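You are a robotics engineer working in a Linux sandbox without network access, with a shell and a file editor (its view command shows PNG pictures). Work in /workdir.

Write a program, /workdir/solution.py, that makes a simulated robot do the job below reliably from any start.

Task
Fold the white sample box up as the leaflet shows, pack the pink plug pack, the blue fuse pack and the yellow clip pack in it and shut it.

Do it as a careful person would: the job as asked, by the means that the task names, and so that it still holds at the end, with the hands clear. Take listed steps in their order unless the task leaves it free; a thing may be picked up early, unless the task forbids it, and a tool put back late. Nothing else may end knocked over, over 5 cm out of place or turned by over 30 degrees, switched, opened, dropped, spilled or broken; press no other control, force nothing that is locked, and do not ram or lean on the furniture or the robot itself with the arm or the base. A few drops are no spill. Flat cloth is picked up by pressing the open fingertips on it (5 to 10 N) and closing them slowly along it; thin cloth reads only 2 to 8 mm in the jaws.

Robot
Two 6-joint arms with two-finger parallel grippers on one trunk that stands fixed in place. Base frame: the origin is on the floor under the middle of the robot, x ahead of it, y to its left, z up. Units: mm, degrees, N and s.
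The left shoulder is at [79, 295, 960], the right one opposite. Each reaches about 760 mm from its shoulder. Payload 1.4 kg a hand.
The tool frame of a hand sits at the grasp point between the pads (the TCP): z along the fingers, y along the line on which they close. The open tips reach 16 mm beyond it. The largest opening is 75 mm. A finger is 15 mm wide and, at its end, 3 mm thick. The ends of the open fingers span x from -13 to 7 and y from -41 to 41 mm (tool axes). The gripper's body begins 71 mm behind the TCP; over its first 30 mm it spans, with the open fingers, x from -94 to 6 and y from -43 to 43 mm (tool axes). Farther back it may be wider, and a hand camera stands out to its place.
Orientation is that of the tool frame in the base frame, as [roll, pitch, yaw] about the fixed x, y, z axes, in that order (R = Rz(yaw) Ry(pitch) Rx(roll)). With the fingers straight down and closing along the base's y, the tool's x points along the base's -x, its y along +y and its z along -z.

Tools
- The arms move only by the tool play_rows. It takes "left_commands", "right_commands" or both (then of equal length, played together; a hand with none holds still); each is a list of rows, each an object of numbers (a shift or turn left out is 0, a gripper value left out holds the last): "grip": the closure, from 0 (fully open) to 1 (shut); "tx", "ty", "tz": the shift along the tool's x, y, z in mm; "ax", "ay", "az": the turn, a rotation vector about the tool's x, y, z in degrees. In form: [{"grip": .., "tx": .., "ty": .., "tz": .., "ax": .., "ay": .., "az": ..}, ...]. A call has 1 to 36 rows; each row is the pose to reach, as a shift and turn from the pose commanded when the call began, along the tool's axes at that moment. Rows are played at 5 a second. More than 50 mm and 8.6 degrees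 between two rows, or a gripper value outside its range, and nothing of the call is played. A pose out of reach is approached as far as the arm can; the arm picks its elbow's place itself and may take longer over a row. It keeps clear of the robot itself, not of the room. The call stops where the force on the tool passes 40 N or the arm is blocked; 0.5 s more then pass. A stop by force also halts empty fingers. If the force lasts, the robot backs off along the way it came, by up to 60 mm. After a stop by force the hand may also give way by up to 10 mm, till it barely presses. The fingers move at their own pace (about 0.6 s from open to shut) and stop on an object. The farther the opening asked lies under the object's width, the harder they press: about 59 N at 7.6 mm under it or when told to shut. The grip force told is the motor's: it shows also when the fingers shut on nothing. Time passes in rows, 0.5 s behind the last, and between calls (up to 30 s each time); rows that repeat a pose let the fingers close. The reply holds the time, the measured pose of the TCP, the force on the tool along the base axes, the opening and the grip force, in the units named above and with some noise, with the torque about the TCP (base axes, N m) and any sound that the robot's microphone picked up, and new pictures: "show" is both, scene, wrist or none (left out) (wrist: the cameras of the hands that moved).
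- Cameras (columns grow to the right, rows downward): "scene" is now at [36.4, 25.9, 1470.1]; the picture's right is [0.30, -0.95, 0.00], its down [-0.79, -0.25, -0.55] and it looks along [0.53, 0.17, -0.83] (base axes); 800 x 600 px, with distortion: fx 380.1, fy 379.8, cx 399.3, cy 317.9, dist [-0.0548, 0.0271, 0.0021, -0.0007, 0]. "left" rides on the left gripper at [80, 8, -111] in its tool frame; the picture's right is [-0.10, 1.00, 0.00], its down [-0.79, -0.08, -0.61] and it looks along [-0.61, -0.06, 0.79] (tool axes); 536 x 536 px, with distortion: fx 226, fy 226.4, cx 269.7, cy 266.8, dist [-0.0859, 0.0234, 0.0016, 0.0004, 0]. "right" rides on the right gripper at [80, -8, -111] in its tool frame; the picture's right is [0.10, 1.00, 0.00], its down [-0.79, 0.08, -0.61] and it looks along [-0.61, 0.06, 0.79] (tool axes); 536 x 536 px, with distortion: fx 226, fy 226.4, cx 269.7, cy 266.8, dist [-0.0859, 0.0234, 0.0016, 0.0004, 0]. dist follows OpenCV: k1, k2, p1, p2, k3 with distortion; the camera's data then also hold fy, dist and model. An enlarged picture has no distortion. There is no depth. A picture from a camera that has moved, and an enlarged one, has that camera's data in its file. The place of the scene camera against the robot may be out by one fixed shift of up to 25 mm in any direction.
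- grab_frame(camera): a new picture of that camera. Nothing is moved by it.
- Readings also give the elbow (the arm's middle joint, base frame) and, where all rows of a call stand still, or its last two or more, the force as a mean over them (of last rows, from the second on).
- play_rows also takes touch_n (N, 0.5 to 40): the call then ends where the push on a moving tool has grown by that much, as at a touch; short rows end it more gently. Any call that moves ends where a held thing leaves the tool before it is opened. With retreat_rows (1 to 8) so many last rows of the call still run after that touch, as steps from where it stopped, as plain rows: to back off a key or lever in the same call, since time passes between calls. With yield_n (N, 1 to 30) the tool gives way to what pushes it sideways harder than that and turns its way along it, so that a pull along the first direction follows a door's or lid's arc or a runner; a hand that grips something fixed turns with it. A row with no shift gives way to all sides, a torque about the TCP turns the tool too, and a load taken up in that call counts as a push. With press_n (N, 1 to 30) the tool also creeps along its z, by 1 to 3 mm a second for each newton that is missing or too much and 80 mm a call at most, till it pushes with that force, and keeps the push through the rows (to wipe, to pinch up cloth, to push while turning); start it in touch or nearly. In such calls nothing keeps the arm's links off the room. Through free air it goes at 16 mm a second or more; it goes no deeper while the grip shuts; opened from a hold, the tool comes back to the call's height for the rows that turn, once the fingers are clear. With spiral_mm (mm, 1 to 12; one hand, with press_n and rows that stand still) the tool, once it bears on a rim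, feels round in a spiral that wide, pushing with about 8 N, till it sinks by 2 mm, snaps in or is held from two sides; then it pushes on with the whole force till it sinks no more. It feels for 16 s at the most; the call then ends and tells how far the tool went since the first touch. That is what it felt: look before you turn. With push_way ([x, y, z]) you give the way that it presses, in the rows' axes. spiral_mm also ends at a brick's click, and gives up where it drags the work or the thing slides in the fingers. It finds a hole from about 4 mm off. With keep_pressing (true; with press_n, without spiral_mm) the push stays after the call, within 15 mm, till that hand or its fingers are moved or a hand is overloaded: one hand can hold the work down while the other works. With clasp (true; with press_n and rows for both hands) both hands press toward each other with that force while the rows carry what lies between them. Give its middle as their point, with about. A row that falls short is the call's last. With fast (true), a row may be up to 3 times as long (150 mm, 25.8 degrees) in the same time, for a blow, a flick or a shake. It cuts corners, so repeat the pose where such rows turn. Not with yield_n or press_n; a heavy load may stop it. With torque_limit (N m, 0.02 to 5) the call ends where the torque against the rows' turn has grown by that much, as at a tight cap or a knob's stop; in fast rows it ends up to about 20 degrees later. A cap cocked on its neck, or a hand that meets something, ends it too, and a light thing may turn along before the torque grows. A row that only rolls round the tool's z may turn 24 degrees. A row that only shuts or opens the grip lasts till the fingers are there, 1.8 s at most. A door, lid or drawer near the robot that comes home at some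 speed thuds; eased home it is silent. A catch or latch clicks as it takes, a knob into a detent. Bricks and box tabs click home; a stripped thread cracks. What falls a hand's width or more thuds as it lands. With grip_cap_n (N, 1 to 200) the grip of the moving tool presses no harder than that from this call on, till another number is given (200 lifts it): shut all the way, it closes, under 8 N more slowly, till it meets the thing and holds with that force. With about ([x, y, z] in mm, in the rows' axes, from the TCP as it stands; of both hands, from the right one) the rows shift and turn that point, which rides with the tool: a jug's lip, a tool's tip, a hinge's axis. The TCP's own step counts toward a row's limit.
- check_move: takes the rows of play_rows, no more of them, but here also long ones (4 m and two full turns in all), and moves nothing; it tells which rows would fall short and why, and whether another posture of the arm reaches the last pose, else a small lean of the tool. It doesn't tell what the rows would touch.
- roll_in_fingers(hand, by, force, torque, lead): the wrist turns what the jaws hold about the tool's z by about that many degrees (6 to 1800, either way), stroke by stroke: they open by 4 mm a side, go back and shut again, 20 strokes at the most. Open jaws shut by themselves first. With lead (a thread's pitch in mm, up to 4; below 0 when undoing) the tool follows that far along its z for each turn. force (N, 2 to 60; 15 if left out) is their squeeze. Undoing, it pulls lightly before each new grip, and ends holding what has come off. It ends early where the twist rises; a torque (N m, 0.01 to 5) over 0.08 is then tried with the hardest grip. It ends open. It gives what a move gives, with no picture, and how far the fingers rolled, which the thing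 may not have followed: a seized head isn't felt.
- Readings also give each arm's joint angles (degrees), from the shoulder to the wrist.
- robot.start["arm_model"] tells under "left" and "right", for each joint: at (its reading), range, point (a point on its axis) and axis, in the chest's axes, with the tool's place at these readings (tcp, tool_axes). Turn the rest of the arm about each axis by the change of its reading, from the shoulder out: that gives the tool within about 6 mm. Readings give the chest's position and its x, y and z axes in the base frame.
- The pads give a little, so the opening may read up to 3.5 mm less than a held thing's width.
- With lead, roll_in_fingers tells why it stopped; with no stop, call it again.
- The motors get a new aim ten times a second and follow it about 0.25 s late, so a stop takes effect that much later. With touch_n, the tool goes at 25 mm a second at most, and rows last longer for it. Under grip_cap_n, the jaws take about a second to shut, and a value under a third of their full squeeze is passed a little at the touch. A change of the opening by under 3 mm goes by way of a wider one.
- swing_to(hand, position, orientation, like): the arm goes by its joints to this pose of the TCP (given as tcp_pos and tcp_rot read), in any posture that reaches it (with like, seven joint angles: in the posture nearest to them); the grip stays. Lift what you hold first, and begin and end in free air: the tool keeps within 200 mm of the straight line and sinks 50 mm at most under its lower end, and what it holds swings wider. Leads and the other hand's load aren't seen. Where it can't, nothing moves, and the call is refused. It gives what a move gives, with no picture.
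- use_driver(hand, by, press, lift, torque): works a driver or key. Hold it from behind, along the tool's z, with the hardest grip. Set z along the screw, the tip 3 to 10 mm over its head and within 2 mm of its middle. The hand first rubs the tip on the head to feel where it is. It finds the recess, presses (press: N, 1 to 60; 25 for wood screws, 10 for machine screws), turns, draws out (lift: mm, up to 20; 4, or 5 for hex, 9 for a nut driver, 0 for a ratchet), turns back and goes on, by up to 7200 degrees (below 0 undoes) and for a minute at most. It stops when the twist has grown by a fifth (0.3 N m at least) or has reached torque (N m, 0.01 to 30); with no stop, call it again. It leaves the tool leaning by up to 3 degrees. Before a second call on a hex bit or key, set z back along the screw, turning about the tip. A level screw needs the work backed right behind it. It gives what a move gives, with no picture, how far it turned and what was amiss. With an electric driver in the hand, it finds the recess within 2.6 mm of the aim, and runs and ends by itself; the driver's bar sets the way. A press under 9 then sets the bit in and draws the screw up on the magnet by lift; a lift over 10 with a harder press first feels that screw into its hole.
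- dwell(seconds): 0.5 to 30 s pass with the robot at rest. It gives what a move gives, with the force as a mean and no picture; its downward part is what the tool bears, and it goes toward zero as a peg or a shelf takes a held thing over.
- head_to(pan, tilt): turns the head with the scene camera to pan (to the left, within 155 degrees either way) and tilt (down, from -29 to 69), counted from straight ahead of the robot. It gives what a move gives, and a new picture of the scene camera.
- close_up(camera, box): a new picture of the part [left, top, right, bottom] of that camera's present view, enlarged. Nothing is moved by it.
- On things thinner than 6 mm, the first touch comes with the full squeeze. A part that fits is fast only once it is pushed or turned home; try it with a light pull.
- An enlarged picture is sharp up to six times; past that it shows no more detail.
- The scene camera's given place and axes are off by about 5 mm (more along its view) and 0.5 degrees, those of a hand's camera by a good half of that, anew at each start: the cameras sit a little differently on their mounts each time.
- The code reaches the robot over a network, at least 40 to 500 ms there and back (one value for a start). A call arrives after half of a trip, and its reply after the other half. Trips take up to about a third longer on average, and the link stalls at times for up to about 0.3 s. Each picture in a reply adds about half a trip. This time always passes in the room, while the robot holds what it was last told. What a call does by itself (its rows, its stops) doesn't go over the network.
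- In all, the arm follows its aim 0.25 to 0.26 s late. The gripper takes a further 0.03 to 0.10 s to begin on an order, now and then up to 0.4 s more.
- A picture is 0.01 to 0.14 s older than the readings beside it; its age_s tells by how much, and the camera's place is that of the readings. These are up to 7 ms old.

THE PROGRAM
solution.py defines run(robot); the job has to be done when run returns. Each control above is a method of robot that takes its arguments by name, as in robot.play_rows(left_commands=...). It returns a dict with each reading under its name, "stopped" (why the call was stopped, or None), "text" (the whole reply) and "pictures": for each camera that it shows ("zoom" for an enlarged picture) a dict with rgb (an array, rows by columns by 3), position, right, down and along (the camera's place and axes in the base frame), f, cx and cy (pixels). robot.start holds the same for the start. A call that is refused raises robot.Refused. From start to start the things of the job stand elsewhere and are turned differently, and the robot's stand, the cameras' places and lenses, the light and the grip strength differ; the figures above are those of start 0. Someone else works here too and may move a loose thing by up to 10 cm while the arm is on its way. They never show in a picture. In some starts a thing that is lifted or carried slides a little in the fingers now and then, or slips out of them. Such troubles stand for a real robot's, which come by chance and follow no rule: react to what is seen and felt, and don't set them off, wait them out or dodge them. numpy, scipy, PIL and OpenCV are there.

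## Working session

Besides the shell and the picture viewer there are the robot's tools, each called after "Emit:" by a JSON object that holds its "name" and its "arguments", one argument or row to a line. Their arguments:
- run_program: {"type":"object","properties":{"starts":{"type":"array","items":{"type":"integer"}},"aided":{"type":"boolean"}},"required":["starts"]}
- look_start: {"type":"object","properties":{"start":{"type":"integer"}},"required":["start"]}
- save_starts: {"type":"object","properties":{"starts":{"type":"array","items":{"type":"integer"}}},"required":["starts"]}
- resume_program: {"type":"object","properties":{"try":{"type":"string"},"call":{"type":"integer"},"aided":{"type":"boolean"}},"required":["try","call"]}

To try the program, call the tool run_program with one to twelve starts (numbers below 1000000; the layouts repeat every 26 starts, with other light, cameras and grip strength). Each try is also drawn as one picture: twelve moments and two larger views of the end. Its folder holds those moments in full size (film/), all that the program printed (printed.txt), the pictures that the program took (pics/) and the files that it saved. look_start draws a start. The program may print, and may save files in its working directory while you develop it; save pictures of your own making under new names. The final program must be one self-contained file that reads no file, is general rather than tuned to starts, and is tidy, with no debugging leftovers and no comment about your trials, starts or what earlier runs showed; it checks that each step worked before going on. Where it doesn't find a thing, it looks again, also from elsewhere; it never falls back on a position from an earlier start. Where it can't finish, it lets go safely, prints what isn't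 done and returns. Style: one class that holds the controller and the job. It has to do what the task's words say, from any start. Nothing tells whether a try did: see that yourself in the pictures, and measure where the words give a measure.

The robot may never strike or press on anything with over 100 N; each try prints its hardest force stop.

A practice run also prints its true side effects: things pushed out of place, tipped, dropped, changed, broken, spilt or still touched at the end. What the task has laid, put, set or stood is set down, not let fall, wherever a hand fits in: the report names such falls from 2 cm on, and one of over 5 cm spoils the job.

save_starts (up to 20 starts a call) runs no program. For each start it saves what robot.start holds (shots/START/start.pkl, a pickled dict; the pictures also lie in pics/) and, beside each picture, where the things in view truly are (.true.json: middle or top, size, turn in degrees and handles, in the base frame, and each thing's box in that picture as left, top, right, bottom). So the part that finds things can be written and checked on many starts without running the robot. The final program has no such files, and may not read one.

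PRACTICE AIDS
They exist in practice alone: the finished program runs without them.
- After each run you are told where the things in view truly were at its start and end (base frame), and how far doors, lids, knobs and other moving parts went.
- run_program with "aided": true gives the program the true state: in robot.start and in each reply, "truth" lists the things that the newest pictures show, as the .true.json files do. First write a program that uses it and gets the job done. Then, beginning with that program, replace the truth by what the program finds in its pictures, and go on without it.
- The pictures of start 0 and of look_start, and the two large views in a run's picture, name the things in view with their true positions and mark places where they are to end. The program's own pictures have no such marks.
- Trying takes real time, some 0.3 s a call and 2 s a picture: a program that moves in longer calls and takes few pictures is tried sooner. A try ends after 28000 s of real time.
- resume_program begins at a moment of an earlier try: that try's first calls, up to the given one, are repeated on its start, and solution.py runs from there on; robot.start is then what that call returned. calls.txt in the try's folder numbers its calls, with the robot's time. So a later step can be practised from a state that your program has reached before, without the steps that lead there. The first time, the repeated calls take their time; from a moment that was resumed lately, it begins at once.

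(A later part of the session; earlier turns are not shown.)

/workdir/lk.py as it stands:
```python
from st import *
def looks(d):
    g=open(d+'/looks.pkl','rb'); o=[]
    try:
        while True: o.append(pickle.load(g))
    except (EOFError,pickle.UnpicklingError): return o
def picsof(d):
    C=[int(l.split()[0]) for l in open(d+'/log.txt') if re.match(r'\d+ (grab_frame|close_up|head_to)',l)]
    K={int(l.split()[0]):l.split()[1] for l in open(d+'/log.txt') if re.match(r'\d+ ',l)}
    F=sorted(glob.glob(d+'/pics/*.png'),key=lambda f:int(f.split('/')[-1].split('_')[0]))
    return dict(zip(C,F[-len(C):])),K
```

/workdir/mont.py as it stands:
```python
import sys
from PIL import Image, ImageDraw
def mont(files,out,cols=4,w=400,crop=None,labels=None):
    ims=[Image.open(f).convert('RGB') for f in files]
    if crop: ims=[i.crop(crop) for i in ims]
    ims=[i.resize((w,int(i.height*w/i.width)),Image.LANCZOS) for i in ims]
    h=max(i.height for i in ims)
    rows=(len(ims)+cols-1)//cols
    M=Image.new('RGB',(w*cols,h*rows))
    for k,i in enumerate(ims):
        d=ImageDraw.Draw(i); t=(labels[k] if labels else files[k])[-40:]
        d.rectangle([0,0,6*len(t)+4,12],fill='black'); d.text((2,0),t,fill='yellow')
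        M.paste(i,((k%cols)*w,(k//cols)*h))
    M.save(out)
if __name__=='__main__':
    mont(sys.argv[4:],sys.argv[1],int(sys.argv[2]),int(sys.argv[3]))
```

```bash
cd /workdir; for s in 6 8 10 11; do echo == $s; ./tr 072_start$s 215 330 | grep -A16 -B2 "press \['far back ear', " | sed 's/front=/f/; s/rim=/r/; s/inner=/i/; s/NFE=/E/; s/FFE=//; s/NS=/S/; s/FS=//' | cut -c1-80 | paste - - | expand -t 80; done
```

```text
== 6
283 r [4.9 -57.1 62 ] F [-2 -5 4] w25 f91 r13 i37 E92 92 S80 79                 285 r [3.6 -52.6 45.2] F [2 1 7] w25 f90 r18 i78 E92 92 S80 79 
 press ['far back ear', 'near back ear']                                        287 l [-3.9 12.3 14.9] F [0 -0 -1] w0 f90 r17 i86 E91 91 S80 79 
289 l [1 31.5 62.5] F [0 0 1] w70 f88 r17 i92 E89 89 S80 79                     291 l [-2.9 32.2 34.9] F [1 -0 14] w50 f82 r15 i105 E88 88 S85 85 
294 l [1.8 31.4 82.7] F [-1 -0 -2] w51 f82 r15 i106 E88 88 S85 85                follow right [-20 60 0 30 0 0]
296 r [-0.5 -54.9 27.6] F [0 0 3] w25 f90 r15 i126 E90 90 S86 86                298 r [-1 -52.8 26.1] F [-0 -1 3] w25 f90 r14 i127 E90 90 S86 86 
300 r [-0.8 -50.9 23.6] F [-1 -1 3] w28 f90 r13 i127 E90 90 S86 86              302 r [2.6 -50.5 23.2] F [-2 -2 2] w28 f90 r14 i128 E90 90 S86 86 
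304 r [14.8 -49.1 24.9] F [-2 -2 0] w28 f90 r13 i128 E90 90 S86 86              306 r [14.6 -50.3 24.8] F [1 2 4] w20 f90 r26 i127 E90 90 S86 86 
308 r [13.8 -52.4 24.7] F [1 2 3] w15 f90 r38 i125 E90 90 S87 87                310 r [13.2 -58.8 22.8] F [0 0 3] w8 f91 r57 i122 E90 90 S87 87 tilt 3
312 r [10.7 -55.1 20.4] F [-1 -2 1] w30 f88 r38 i109 E89 89 S87 87              314 r [6.7 -58.5 59.8] F [-0 -2 -1] w30 f87 r36 i108 E89 89 S87 87 tilt 4
316 play_rows 747.4 [([0.8, 0.2, -0.7], 51.4), ([0.9, 1.0, 0.5], 30.0)] ['stoppe                                                                                
== 8
280 r [4.3 -54.6 61.1] F [-1 -3 4] w25 f91 r8 i44 E91 92 S79 78                 282 r [4.5 -52.7 49.2] F [0 0 9] w25 f89 r13 i71 E90 90 S79 78 
 press ['far back ear', 'near back ear']                                        284 l [2.9 11.6 16.8] F [-0 0 -0] w0 f89 r13 i71 E90 90 S79 78 
286 l [0.2 32.9 62.2] F [-0 1 1] w72 f90 r12 i72 E90 90 S79 78                  288 l [-2.1 31.7 36.3] F [-1 -0 14] w51 f90 r12 i72 E90 90 S84 84 
291 l [1.3 30.5 83.4] F [-0 -0 -1] w52 f86 r12 i94 E89 89 S83 79                 follow right [-20 60 0 30 0 0]
293 r [4.5 -53.3 37.5] F [-1 -1 6] w25 f91 r12 i108 E91 91 S83 82               295 r [4.8 -50.5 36.3] F [-1 -1 5] w25 f91 r11 i110 E91 91 S83 82 
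297 r [5.4 -49.1 33.1] F [-1 -2 4] w28 f90 r10 i115 E90 90 S82 82               299 r [5.7 -48.1 32.6] F [-1 -2 5] w28 f91 r11 i116 E91 91 S83 83 
301 r [7.7 -48.8 31.3] F [-1 -1 7] w28 f91 r12 i118 E91 91 S83 83               303 r [6.7 -51.7 30.6] F [-1 -1 11] w21 f90 r18 i122 E90 90 S84 84 
305 r [7.9 -54.2 30.6] F [-0 -1 14] w16 f90 r24 i125 E90 90 S86 86              307 r [7.8 -56.9 29.9] F [-2 -2 15] w13 f90 r36 i125 E90 90 S86 86 
309 r [11.8 -53.8 15.8] F [-1 -1 0] w30 f89 r21 i121 E90 90 S86 86              311 r [9 -57.6 60.4] F [0 1 -1] w30 f89 r21 i120 E89 89 S86 86 tilt 2
== 10
271 r [2.9 -56.1 61.1] F [-1 -3 3] w25 f89 r10 i41 E90 89 S76 81                273 r [3.2 -56.1 47.4] F [-0 0 9] w25 f91 r16 i64 E93 92 S76 81 
 press ['far back ear', 'near back ear']                                        275 l [0.7 10.9 21.3] F [-2 1 0] w0 f91 r16 i65 E93 92 S77 81 
277 l [-2.2 30.9 62 ] F [-1 -1 1] w69 f91 r16 i67 E93 92 S77 81                 279 l [-1.1 26.9 38 ] F [1 -1 12] w51 f90 r16 i70 E90 90 S86 86 
282 l [2 27.9 85.1] F [-1 0 -1] w52 f89 r17 i88 E90 90 S83 84                    follow right [-20 60 0 30 0 0]
284 r [1.8 -52.9 33.6] F [-1 -1 5] w25 f88 r16 i110 E89 89 S83 83               286 r [2.2 -51.5 32.1] F [-1 -1 4] w25 f89 r15 i113 E90 90 S83 83 
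288 r [2.3 -49.3 29.8] F [-1 -1 3] w28 f90 r14 i115 E90 90 S83 83               290 r [3.7 -48.6 29.8] F [-2 -2 4] w28 f90 r15 i118 E90 90 S84 84 
292 r [5.6 -49.6 29.4] F [-0 1 4] w28 f90 r15 i119 E90 90 S84 84                294 r [6.9 -52.1 27.1] F [-0 0 6] w22 f90 r24 i122 E90 90 S85 85 
296 r [7.1 -54.8 26.8] F [1 1 7] w15 f90 r33 i125 E90 90 S86 86                 298 r [7.1 -58.7 23.8] F [-1 0 7] w9 f91 r56 i122 E90 90 S87 87 tilt 2
300 r [7.2 -53.1 23.3] F [-1 -2 -0] w30 f88 r39 i107 E89 89 S87 87 tilt 2       302 r [5.2 -55.2 59.6] F [1 2 -1] w30 f87 r37 i105 E89 89 S86 87 tilt 8
== 11
258 r [6.6 -55.1 63.5] F [2 1 3] w25 f90 r11 i42 E90 91 S78 76                  260 r [5 -56 47.5] F [-0 1 9] w25 f88 r14 i78 E89 89 S78 77 
 press ['far back ear', 'near back ear']                                        262 l [-2.7 12 21.4] F [-0 1 -2] w0 f88 r14 i80 E89 89 S78 77 
264 l [-0.3 31.2 63 ] F [0 -0 -0] w73 f88 r14 i85 E89 89 S78 78                 266 l [-3.6 29.5 38.7] F [1 -1 14] w50 f82 r12 i108 E88 88 S85 85 
269 l [1.8 30.4 85.4] F [0 -1 -1] w52 f82 r12 i109 E88 88 S85 85                 follow right [-20 60 0 30 0 0]
271 r [-0.4 -52.7 28.1] F [0 -0 4] w25 f90 r12 i127 E90 90 S85 85               273 r [-1.3 -51.1 27.3] F [-0 -1 3] w25 f90 r11 i127 E90 90 S85 85 
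275 r [-1 -49.3 24.2] F [-1 -1 3] w28 f90 r11 i127 E90 90 S85 85                277 r [1.9 -49.3 25.4] F [-2 -1 2] w28 f90 r12 i128 E90 90 S85 85 
279 r [15.8 -50.9 27 ] F [-1 -0 0] w28 f90 r11 i128 E90 90 S85 85               281 r [15.9 -54.4 26.6] F [1 1 3] w19 f90 r27 i126 E90 90 S86 86 
283 r [15 -55.5 26.8] F [1 1 4] w14 f90 r38 i124 E90 90 S87 87                  285 r [15.1 -60.3 25.7] F [1 1 4] w9 f91 r55 i122 E90 90 S87 87 tilt 2
287 r [11.5 -53.1 22.5] F [-2 -2 0] w30 f88 r38 i107 E89 89 S86 86              289 r [7.4 -57.2 60.4] F [-1 -1 -0] w30 f87 r36 i105 E89 89 S86 86 tilt 8
291 play_rows 725.5 [([0.2, 0.0, 0.0], 51.8), ([0.7, -0.6, 0.5], 29.6)] ['heard:                                                                                
```

```bash
cd /workdir; python3 - <<'E'
from lk import *
P,K=picsof('runs/072_start7'); print(' '.join(P[k] for k in (294,304,313,321,325,395,402,403)))
import os
os.system('python3 mont.py pics/m.jpg 4 480 '+' '.join(P[k] for k in (294,304,313,321,325,395,402,403)))
E
```

```text
runs/072_start7/pics/338_right.png runs/072_start7/pics/349_left.png runs/072_start7/pics/358_right.png runs/072_start7/pics/366_right.png runs/072_start7/pics/371_right.png runs/072_start7/pics/443_right.png runs/072_start7/pics/450_zoom.png runs/072_start7/pics/451_zoom.png
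```

View /workdir/pics/m.jpg

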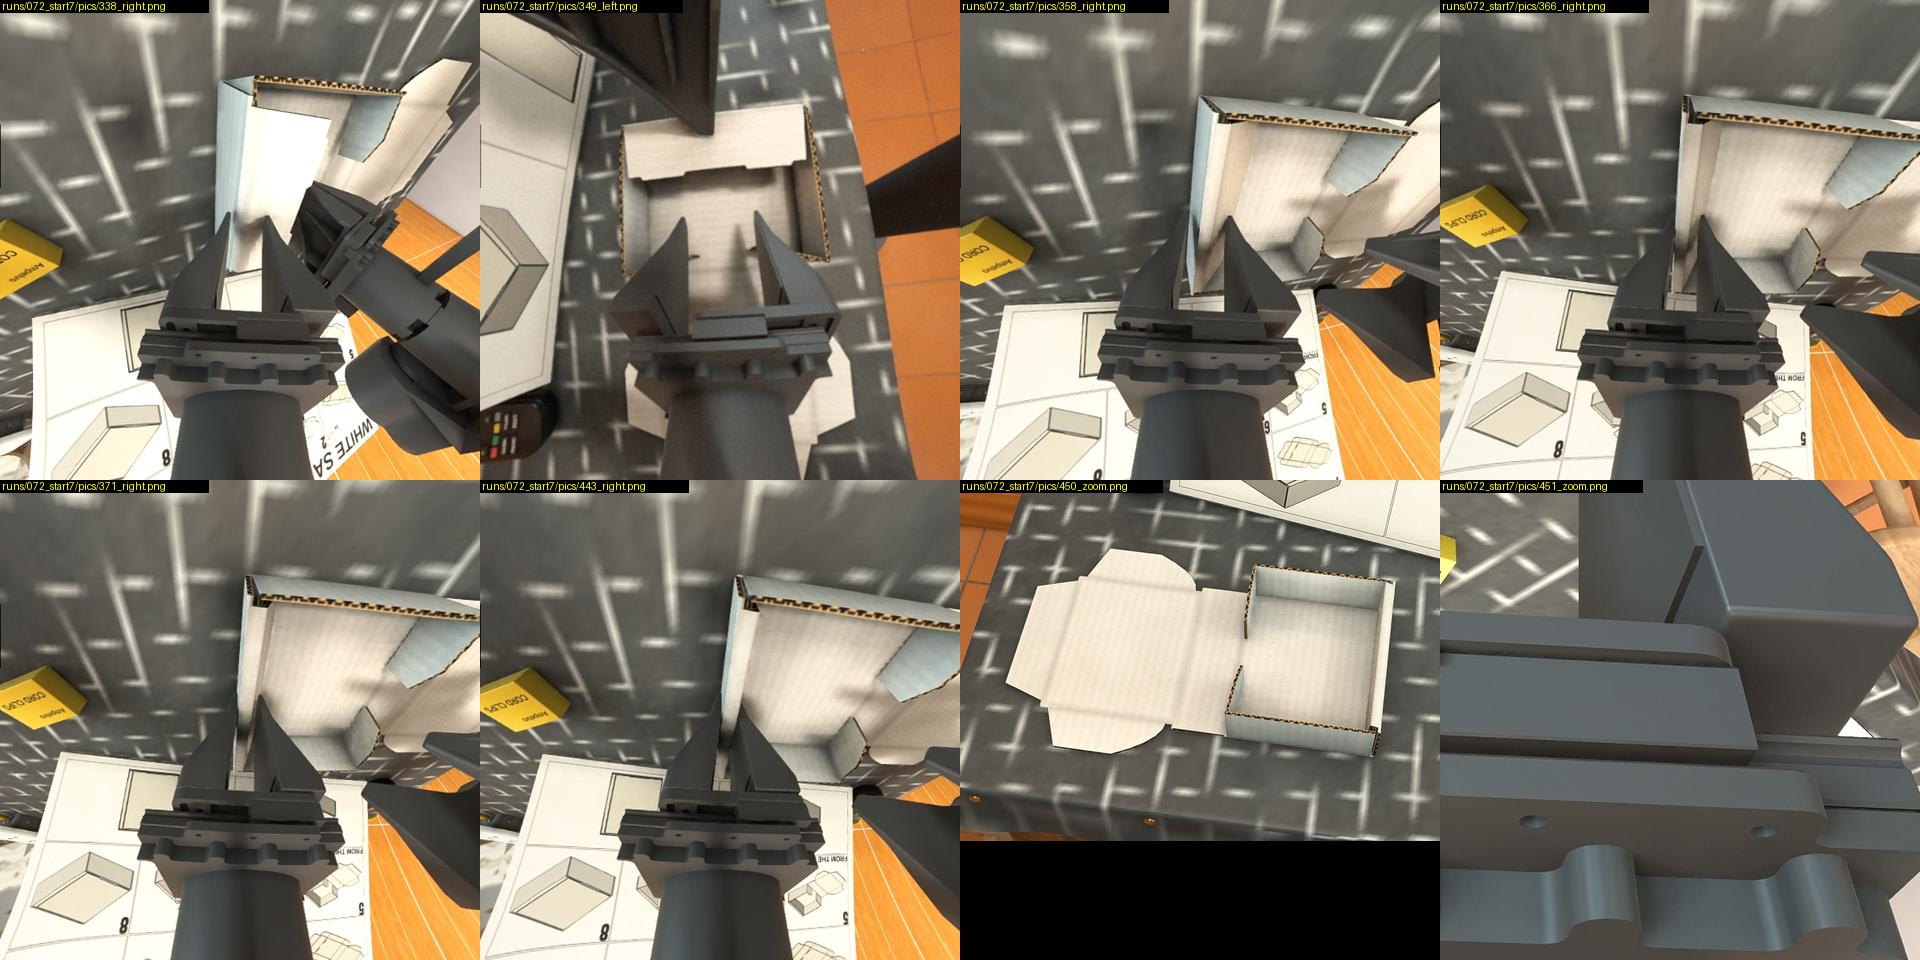

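```bash
cd /workdir; for r in 055 057 058 059; do echo == $r; W=130 ./tr $(basename runs/${r}_*) 0 999 | sed 's/front=/f/; s/rim=/r/; s/inner=/i/; s/NFE=/E/; s/FFE=//; s/NS=/S/; s/FS=//' | cut -c1-84 | tail -32 | paste - - | expand -t 86; done; ./tr 072_start7 422 462 | sed 's/front=/f/; s/rim=/r/; s/inner=/i/; s/NFE=/E/; s/FFE=//; s/NS=/S/; s/FS=//' | cut -c1-84 | paste - - | expand -t 86; grep -c click runs/072_start*/log.txt
```

```text
== 055
182 miss [-2.4 8.1 -4.4] ex [-14 3 -25] F [3 -6 10] w0 f-0 r33 i23                    184 miss [-2.3 15.2 2.3] ex [-15 14 -23] F [1 -12 8] w0 f-0 r26 i18
186 miss [-1.9 27.3 4.8] ex [-17 25 -20] F [-1 -13 8] w0 f-0 r25 i17                  188 miss [-2.3 4.9 -10.5] ex [-18 25 -25] F [-3 -9 14] w0 f2 r63 i62
190 miss [2.6 -62.9 8.9] ex [-16 -19 -19] F [0 1 2] w0 f1 r48 i29                     192 miss [5.6 -21.6 8.8] ex [-12 -25 -13] F [2 1 0] w0 f1 r48 i29
194 miss [6.2 -25.3 4.2] ex [-8 -25 -10] F [0 0 -1] w0 f1 r48 i29                     196 miss [0.6 -28.5 -0.9] ex [-8 -25 -10] F [-1 0 -0] w0 f1 r48 i29
198 miss [0.5 -28.5 -0.8] ex [-7 -25 -11] F [-1 -1 -1] w0 f1 r48 i29                  200 miss [-0.6 -27.8 -1.1] ex [-8 -25 -12] F [-0 -0 0] w0 f1 r48 i29
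202 miss [7.5 -11.3 16.8] ex [-2 -25 0] F [-2 -1 0] w0 f1 r48 i29                     204 miss [5.7 -9.8 10 ] ex [2 -25 7] F [-1 -0 -0] w0 f1 r48 i29
206 miss [1.5 -9.2 4.4] ex [3 -25 10] F [-1 -0 -1] w0 f1 r48 i29                      208 miss [0.8 -9.2 1.7] ex [3 -25 11] F [1 0 -1] w0 f1 r48 i29
210 miss [5.7 11.8 6.2] ex [7 -17 16] F [-1 -0 0] w0 f1 r48 i29                       212 miss [0.5 4.5 2.1] ex [7 -14 17] F [-1 -1 0] w0 f1 r48 i29
214 miss [-0.4 1.7 1 ] ex [7 -12 18] F [-1 -1 0] w0 f1 r48 i29                        216 miss [-10.2 8.7 -15.2] ex [0 -6 7] F [-0 0 -0] w0 f1 r48 i29
218 miss [-6 3.2 -10 ] ex [-4 -4 0] F [-1 -0 1] w0 f1 r48 i29                         220 miss [0.5 1.8 2.1] ex [-4 -3 2] F [2 1 -1] w0 f1 r46 i27
saved 221                                                                             223 miss [-3.1 -1.6 -1.1] ex [-2 -1 -1] F [-3 -2 1] w44 f1 r46 i27
225 miss [-3.5 -0.2 -0.8] ex [-5 -1 -1] F [1 0 1] w44 f1 r46 i27                      227 miss [-1.2 4 2.3] ex [-5 2 0] F [0 -0 -0] w2 f1 r52 i28
229 miss [-0.5 3.7 -6 ] ex [-6 4 -4] F [-3 -5 -2] w2 f37 r37 i15                      231 miss [-0.5 3.1 -5.8] ex [-6 6 -8] F [-2 -5 -0] w2 f37 r38 i15
233 miss [-0.4 3.7 -3.6] ex [-6 9 -10] F [-2 -7 -0] w2 f34 r42 i15                    235 miss [-0.5 2.2 -3.4] ex [-7 10 -13] F [-3 -8 1] w2 f52 r37 i10
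237 miss [-0.4 -3.3 -3.7] ex [-7 8 -15] F [2 -4 3] w3 f71 r30 i-2                     239 miss [2.8 -9.2 20.9] ex [-5 2 -1] F [1 1 -0] w44 f30 r48 i20
241 miss [1.1 -3 7.4] ex [-4 -0 4] F [-0 0 -0] w44 f30 r48 i20                        saved 242 
== 057
250 miss [-0.4 -4.5 -3.7] ex [-4 -4 -3] F [-3 -2 0] w20 f47 r57 i20 S78               252 miss [-0.7 -4 -3.9] ex [-4 -6 -5] F [1 -1 1] w20 f47 r57 i20 S78
254 miss [-1.7 -3.2 -3.2] ex [-5 -8 -7] F [0 -1 2] w20 f47 r57 i20 S78                256 miss [-1.1 -1.3 -4 ] ex [-6 -9 -10] F [-1 -2 0] w20 f57 r58 i20 S77
258 miss [-1 -1.3 -3.8] ex [-7 -10 -12] F [-0 -1 1] w20 f57 r58 i20 S77               260 miss [-1.5 -1.1 -3 ] ex [-8 -10 -14] F [-1 -1 2] w20 f57 r60 i20 S77
262 miss [-0.9 -1.3 -6 ] ex [-8 -11 -16] F [-1 -3 3] w22 f73 r49 i20 S76              264 miss [-0.9 -2.5 -6.2] ex [-9 -13 -16] F [-1 -3 3] w22 f74 r49 i20 S76
266 miss [-0.9 -3.2 -6.4] ex [-9 -15 -16] F [-1 -4 3] w22 f76 r49 i20 S76             268 miss [-1 -3.1 -6.7] ex [-10 -16 -16] F [1 -2 3] w22 f76 r49 i20 S76
270 miss [-0.7 2 -0.1] ex [-10 -15 -16] F [-0 -3 1] w30 f79 r52 i20 S76               272 miss [-0.2 -2.1 1.1] ex [-10 -16 -15] F [-1 -2 1] w35 f89 r52 i21 S78
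274 miss [0.4 -0.8 0.8] ex [-10 -16 -15] F [-1 -4 7] w31 f92 r52 i36 S82              276 miss [0.4 -2 -4.8] ex [-10 -16 -16] F [-1 -5 12] w27 f91 r60 i36 S85
278 miss [0.2 -2.3 -3 ] ex [-10 -16 -16] F [-1 -4 11] w27 f91 r65 i36 S87             280 miss [-0.1 -2.1 0.4] ex [-10 -16 -16] F [-1 -3 10] w27 f90 r79 i38 S90
282 miss [6.8 -0.1 24.8] ex [-6 -16 -11] F [0 0 3] w25 f88 r96 i62 S90                284 miss [6.4 1 24.4] ex [-2 -15 -6] F [-1 1 -0] w25 f88 r96 i62 S90
286 miss [6.2 1.6 23.8] ex [2 -14 -1] F [-1 1 -2] w25 f88 r96 i62 S90                 288 miss [5.8 1.6 22.7] ex [5 -14 4] F [-1 1 -2] w25 f88 r96 i62 S90
290 miss [5.7 2.4 19.7] ex [9 -12 9] F [-1 2 -3] w18 f88 r79 i88 S89                  292 miss [5.4 2.9 19.3] ex [12 -10 14] F [-2 1 -5] w18 f88 r78 i89 S89
294 miss [4.4 3.5 14.6] ex [15 -8 16] F [-2 1 -3] w17 f89 r78 i90 S89                 295 play_rows 575.8 [([0.4, -0.2, -0.4], 0.0), ([2.2, 0.2, 0.8], 17.3)] ['stopped in
297 miss [-0.5 3.7 5.3] ex [14 -6 16] F [0 2 -1] w10 f90 r70 i108 S88                 299 miss [-0.1 5 5.1] ex [14 -3 16] F [-1 1 -1] w10 f90 r70 i108 S88
301 miss [-0 5.1 4.5] ex [14 0 16] F [-1 -0 -1] w10 f90 r70 i108 S88                  303 miss [0.1 4.8 4 ] ex [14 3 16] F [-2 -1 -1] w10 f90 r70 i109 S88
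saved 304                                                                             306 miss [0 0 0] ex [0 0 0] F [-1 -1 -1] w9 f90 r74 i106 S88
308 miss [0 0 0] ex [0 0 0] F [-1 -1 -1] w9 f90 r74 i106 S88                          saved 309 
== 058
283 miss [0 0 0] ex [0 0 0] F [0 -0 3] w19 f88 r82 i83 S89                            285 miss [0 0 0] ex [0 0 0] F [0 -1 3] w14 f89 r72 i101 S88
287 miss [0 0 0] ex [0 0 0] F [0 -0 4] w9 f90 r74 i106 S88                            289 miss [0 0 0] ex [0 0 0] F [1 1 4] w9 f90 r74 i106 S88
289 a right aim [-14.9 -70.5 -7.1] at [-0.6 -59.2 3.9] F [1.3 1.2 3.9] gap 43/77      291 miss [0 0 0] ex [0 0 0] F [2 2 4] w9 f90 r75 i106 S88
293 miss [0 0 0] ex [0 0 0] F [1 1 2] w20 f90 r76 i103 S88                            
== 059
295 miss [-3.7 -1.8 -0.7] ex [-2 -1 -0] F [-2 -3 0] w36 f90 r76 i103 S88              297 miss [-3.7 -1.9 -3 ] ex [-4 -2 -2] F [0 0 0] w0 f90 r76 i102 S88
299 miss [0.8 1.4 4.9] ex [-4 -1 1] F [1 1 0] w0 f90 r76 i102 S88                     301 miss [0.6 0.5 2.3] ex [-4 -1 2] F [-1 -1 -0] w0 f90 r76 i102 S88
303 miss [-1 -0.9 -0.8] ex [-4 -2 2] F [-0 -1 -0] w0 f90 r77 i102 S88                 305 miss [-1.4 -1.9 -3.9] ex [-5 -3 -1] F [1 1 -0] w0 f90 r77 i102 S88
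307 miss [0.5 -0.5 0.5] ex [-5 -3 -0] F [0 0 -0] w0 f90 r77 i102 S88                  308 play_rows 590.0 [([-0.3, 2.3, 19.7], 0.0), ([0.0, 0.4, 3.5], 0.0)] ['heard: clic
308 p right aim [-2.8 -65.1 38.3] at [4.8 -58.4 47.8] F [0.8 0.7 3.6] gap 52/86       309 miss [0 0 0] ex [0 0 0] F [1 1 4] w0 f89 r81 i98 S89
310 p right aim [-13.5 -78 16 ] at [5 -59.2 45.9] F [0.8 0.8 10.2] gap 52/87          311 miss [0 0 0] ex [0 0 0] F [1 1 10] w0 f89 r81 i98 S89
312 p right aim [-25.1 -91.7 -5.1] at [3.2 -58.3 43.6] F [2.3 1.4 17.8] gap 50/80     313 miss [0 0 0] ex [0 0 0] F [2 1 18] w0 f89 r85 i94 S89
314 p right aim [-37.4 -106.4 -24.7] at [1.9 -59.1 40.5] F [0.9 0.5 21.7] gap 50/78   315 miss [0 0 0] ex [0 0 0] F [1 1 22] w0 f90 r89 i90 S89
316 p right aim [-43.6 -113.6 -33.5] at [0.9 -59.8 38.8] F [1.5 0.9 25.7] gap 50/79   317 miss [0 0 0] ex [0 0 0] F [2 1 26] w0 f90 r91 i88 S89
319 miss [0 0 0] ex [0 0 0] F [-0 0 -0] w0 f89 r91 i88 S89                            325 LOOK [-43.4 20.2 -0.2] r13 i7 78 94 FBE=83 S82 E78 NBE=89
saved 326                                                                             
422 LOOK t931/1584/79 0.82 None c0.76 [4.1 -3.7 3.9] f91 r91                           way front ('right', 'front', 1) 8
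426 glance 0.76 [1.6 -0.3 -0.1]                                                        follow right [-3.8 60 0 0 0 0 ]
428 r [7 -57.7 52.7] F [1 1 0] w0 f90 r71 i107 E90 90 S88 88                          430 r [6.1 -58.5 49.9] F [0 0 1] w0 f90 r70 i107 E90 90 S88 88 
432 r [5.4 -57.9 48.4] F [-1 -2 4] w0 f90 r71 i106 E90 90 S88 88                      434 r [4.6 -58 45.5] F [1 0 14] w0 f90 r71 i106 E90 90 S88 88 
436 r [1.8 -58.4 40.1] F [0 -1 26] w0 f89 r71 i105 E90 90 S88 88                      438 r [6.8 -57.1 63.2] F [4 2 -0] w0 f89 r71 i105 E90 90 S88 88 
442 LOOK t957/1645/81 0.82 None c0.76 [4.1 -3.7 3.9] f91 r92                           way front ('right', 'front', 1) 8
444 glance 0.78 [1 -0.3 -0.1]                                                          follow right [-3.8 60 0 0 0 0 ]
446 r [6.8 -56.3 50 ] F [0 0 0] w0 f89 r71 i105 E90 90 S88 88                         448 r [6.7 -56.3 50.2] F [1 2 1] w0 f89 r71 i105 E90 90 S88 88 
450 r [6.4 -56.8 50.6] F [2 2 0] w0 f89 r71 i105 E90 90 S88 88                        452 r [6.1 -56.9 48.9] F [1 0 5] w0 f89 r71 i105 E90 90 S88 88 
454 r [5.6 -57.7 46 ] F [1 0 13] w0 f89 r71 i104 E90 90 S88 88                        456 r [2.9 -58.2 40.2] F [1 1 26] w0 f89 r72 i104 E90 90 S88 88 
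458 r [7.9 -56.6 68.9] F [-3 -2 -1] w0 f89 r71 i104 E90 90 S88 88                     462 LOOK t982/1715/84 0.82 None c0.76 [3.8 -4 3.8] f91 r91 
 pinch near wing 26 ('left', array([-67., 158]), (1, 0)) inset 35                     
runs/072_start0/log.txt:0
runs/072_start1/log.txt:0
runs/072_start10/log.txt:0
runs/072_start11/log.txt:0
runs/072_start12/log.txt:0
runs/072_start3/log.txt:0
runs/072_start4/log.txt:0
runs/072_start5/log.txt:0
runs/072_start6/log.txt:0
runs/072_start7/log.txt:0
runs/072_start8/log.txt:0
runs/072_start9/log.txt:0
```

```bash
cd /workdir; for s in 6 7 8 9 10 11; do echo == $s; grep -B4 ASTRAY runs/072_start$s/log.txt | grep -v "grab_frame\|ASTRAY\|^--" | cut -c1-250 | sed 's/; the commanded pose.*//'; grep "pinch rim" runs/072_start$s/log.txt; done 2>&1 | head -60
```

```text
== 6
# 234   glance 0.73 [ 1.6 -2.4  0.1]
235 play_rows 633.3 [([0.9, -3.5, 22.0], 74.7), ([0.3, 0.3, 0.9], 0.0)] [] 
236 play_rows 637.2 [([-0.5, 0.2, 1.8], 56.6), ([0.1, 0.9, 0.1], 0.0)] ['stopped in row 17 (left hand): the held thing left the tool
#   pinch rim 30 ('left', array([   0. , -104.6]), (1, 15)) inset 24
#   pinch rim 30 ('left', array([   0. , -104.6]), (1, 15)) inset 24
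== 7
# 242   glance 0.82 [ 0.  -3.  -0.3]
243 play_rows 673.2 [([0.5, 0.1, 0.7], 0.0), ([2.5, -1.2, 20.5], 74.9)] [] 
244 play_rows 677.1 [([-0.8, -0.5, -0.8], 0.0), ([-4.1, -3.0, 2.6], 58.9)] ['stopped in row 17 (right hand): the held thing left the tool
# 253   glance 0.80 [ 0.7 -3.6 -0.3]
254 play_rows 694.6 [([0.5, 0.2, -0.1], 0.0), ([0.4, -0.7, 21.5], 74.9)] [] 
255 play_rows 698.3 [([-0.2, 0.1, -0.3], 0.0), ([-3.4, -2.9, 2.4], 56.6)] ['stopped in row 16 (right hand): the held thing left the tool
#   pinch rim 30 ('right', array([   0. , -104.6]), (1, 15)) inset 24
#   pinch rim 30 ('right', array([   0. , -104.6]), (1, 15)) inset 24
== 8
# 50   glance 0.66 [ 0.  -0.7  0.3]
51 play_rows 127.4 [([-0.1, -0.8, 19.5], 75.0), ([0.5, -0.2, 0.8], 75.0)] [] 
52 play_rows 128.4 [([0.9, -0.2, 0.7], 70.6), ([0.0, -0.2, -0.5], 75.0)] ['stopped in row 2 (left hand): the force on the tool passed its limit at 40 N (the readings are from after the stop)
# 234   glance 0.64 [ 1.  -1.6  0.1]
235 play_rows 629.1 [([-2.5, -4.7, 21.8], 74.3), ([-0.4, -0.3, 0.7], 0.0)] [] 
236 play_rows 633.2 [([1.5, -1.9, 3.4], 55.9), ([0.6, 0.6, -0.3], 0.0)] ['stopped in row 18 (left hand): the held thing left the tool
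#   pinch rim 30 ('left', array([   0. , -104.6]), (1, 15)) inset 24
#   pinch rim 30 ('left', array([   0. , -104.6]), (1, 15)) inset 24
== 9
# 53   glance 0.83 [-1.6  0.  -0.7]
54 play_rows 147.6 [([-1.9, -1.4, 22.6], 74.9), ([0.0, 0.2, -0.1], 74.9)] [] 
55 play_rows 149.1 [([0.1, -0.3, 2.9], 68.9), ([0.1, 0.1, -1.4], 74.9)] ['stopped in row 3 (left hand): the force on the tool passed its limit at 40 N (the readings are from after the stop)
== 10
# 217   glance 0.78 [ 0.  -3.  -0.3]
218 play_rows 593.1 [([-1.7, -3.6, 23.7], 74.4), ([0.4, -0.1, -0.4], 0.0)] [] 
219 play_rows 597.1 [([1.1, -0.9, 0.0], 56.7), ([0.1, -0.6, 0.8], 0.0)] ['stopped in row 17 (left hand): the held thing left the tool
#   pinch rim 30 ('left', array([   0. , -104.6]), (1, 15)) inset 24
#   pinch rim 30 ('left', array([   0. , -104.6]), (1, 15)) inset 24
== 11
# 200 LOOK t577/834/84 0.86  [-32.1   0.9  -1.1]  
201 play_rows 582.4 [([1.4, -0.3, 0.5], 75.0), ([0.1, -0.2, 0.7], 0.0)] [] 
202 play_rows 585.5 [([-0.6, -3.2, 22.6], 74.8), ([1.1, 0.8, -0.7], 0.0)] [] 
203 play_rows 589.8 [([0.3, 0.2, -0.1], 56.6), ([-0.4, 0.2, -0.1], 0.0)] ['stopped in row 18 (left hand): the held thing left the tool
#   pinch rim 30 ('left', array([   0. , -104.6]), (1, 15)) inset 24
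#   pinch rim 30 ('left', array([   0. , -104.6]), (1, 15)) inset 24
```

```bash
cd /workdir; ./tr 072_start1 160 300; ./tr 072_start7 462 600; python3 - <<'E'
from lk import *
P,K=picsof('runs/072_start1'); a=[P[k] for k in (195,196,209,289)]
P,K=picsof('runs/072_start7'); ks=[k for k in P if k>462 and K[k]=='close_up']; print(ks); a+=[P[k] for k in (ks[0],ks[3],ks[-6],ks[-4])]
import os
os.system('python3 mont.py pics/m.jpg 4 480 '+' '.join(a))
E
```

```text
162 LOOK t514/684/65 0.91 None c0.72 [-57.2 16.7 11.1] NS=68 NBE=88/90 
 slide [-24 0 0]
164 glance 0.77 [2.4 -1.4 0.4]
172 LOOK t540/737/71 0.93 0.59 c0.37 [-84.1 18.7 15.2] NS=60 
 slide [0 0 -6]
174 glance 0.83 [-0.7 -0.7 -0 ]
182 LOOK t563/789/77 0.94 0.61 c0.39 [-88.8 22.8 12.7] NS=63 
184 glance 0.81 [1.6 1.6 0.4]
187 play_rows 584.7 [([-0.7, -0.9, -0.2], 0.0), ([1.1, 0.8, 0.0], 0.0)] ['stopped in row 4 (right hand): the force on the tool passed its limit at 40 N (the readings are 
198 LOOK t611/939/99 None 0.92 0.6 c0.30 [-124.8 31.6 -7 ] FS=78 FFE=93 
200 glance 0.72 [3 1.6 0.2]
211 LOOK t674/1043/110 0.69 None c0.44 [-125 32 -7] NS=66 NFE=92 
 press ['near back ear']
213 l [-49.6 31 68.6] F [-0 1 1] w0 front=0 rim=-0 NFE=83 FFE=1 NS=72 FS=73 
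214 glance 0.32 [1.8 3.7 -1.5]
216 LOOK t698/1072/111 0.64 [-125 32 -7] 
224 LOOK t721/1128/112 0.7 None c0.33 [-125.3 32.3 -7.1] NS=79 
 pinch rim 30 ('left', array([0 , -104.6]), (1, 15)) inset 24
227 glance 0.53 [1 -0.6 -0.1]
234 LOOK t749/1167/114 0.57 None c0.80 [-125.3 32.3 -7.1] rim=2 
 pinch rim 30 ('left', array([0 , -104.6]), (1, 15)) inset 24
239 glance 0.51 [1.6 0.7 -0.1]
246 LOOK t780/1195/116 0.57 None c0.78 [-125.3 32.3 -7.1] rim=2 
 pinch rim 30 ('left', array([0 , -104.6]), (1, 15)) inset 24
248 glance 0.50 [0 0 0]
250 LOOK t794/1204/117 0.61 [-125.5 32.6 -7.1] 
258 LOOK t818/1225/119 0.57 None c0.82 [-125.5 32.6 -7.1] rim=2 
 pinch rim 30 ('right', array([0 , -104.6]), (1, 30)) inset 24
260 glance 0.61 [-2.4 -1.4 -0.5]
267 LOOK t844/1273/121 0.56 None c0.69 [-127.7 34.3 -3.8] rim=0 
 pinch rim 30 ('right', array([0 , -104.6]), (1, 30)) inset 24
270 glance 0.54 [-5.1 -0.9 1.1]
277 LOOK t872/1321/123 0.58 None c0.48 [-129.8 35.4 -1.8] rim=4 
 pinch rim 30 ('right', array([0 , -104.6]), (1, 30)) inset 24
279 glance 0.49 [-5.1 -0.6 0.6]
281 LOOK t886/1333/124 0.58 [-129.8 35.4 -1.8] 
291 LOOK t912/1385/126 0.58 None c0.28 [-129.8 35.4 -1.8] rim=8 
 way front ('right', 'front', 1) 12
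294 glance 0.47 [-0.6 1.6 -0.5]
296 LOOK t926/1400/127 0.55 [-129.8 35.4 -1.8] 
 follow right [-18 56 -22 25 2 8]
462 LOOK t982/1715/84 0.82 None c0.76 [3.8 -4 3.8] front=91 rim=91 
 pinch near wing 26 ('left', array([-67., 158]), (1, 0)) inset 35
465 glance 0.87 [-0.7 3.6 0 ]
473 LOOK t1004/1761/87 None 0.51 None c0.91 [4.9 -3.7 4.1] NW=4/8 
 pinch near wing 26 ('left', array([-67., 158]), (-1, 0)) inset 35
476 glance 0.85 [-2.1 0.6 -0 ]
484 LOOK t1034/1791/91 None 0.52 None c0.78 [7.9 -3.4 4.5] NW=25/31 
 pinch near wing 26 ('left', array([-67., 158]), (-1, 0)) inset 38
489 glance 0.79 [-3.6 0.7 -1.2]
497 LOOK t1066/1822/95 None 0.51 None c0.67 [7.9 -3.7 4.6] NW=86/90 
 pinch far wing 30 ('left', array([67., 171]), (1, 0)) inset 35
500 glance 0.67 [-2.7 2.6 -1.6]
[470, 471, 472, 481, 482, 483, 494, 495, 496, 505, 506, 507, 508, 509, 510]
```

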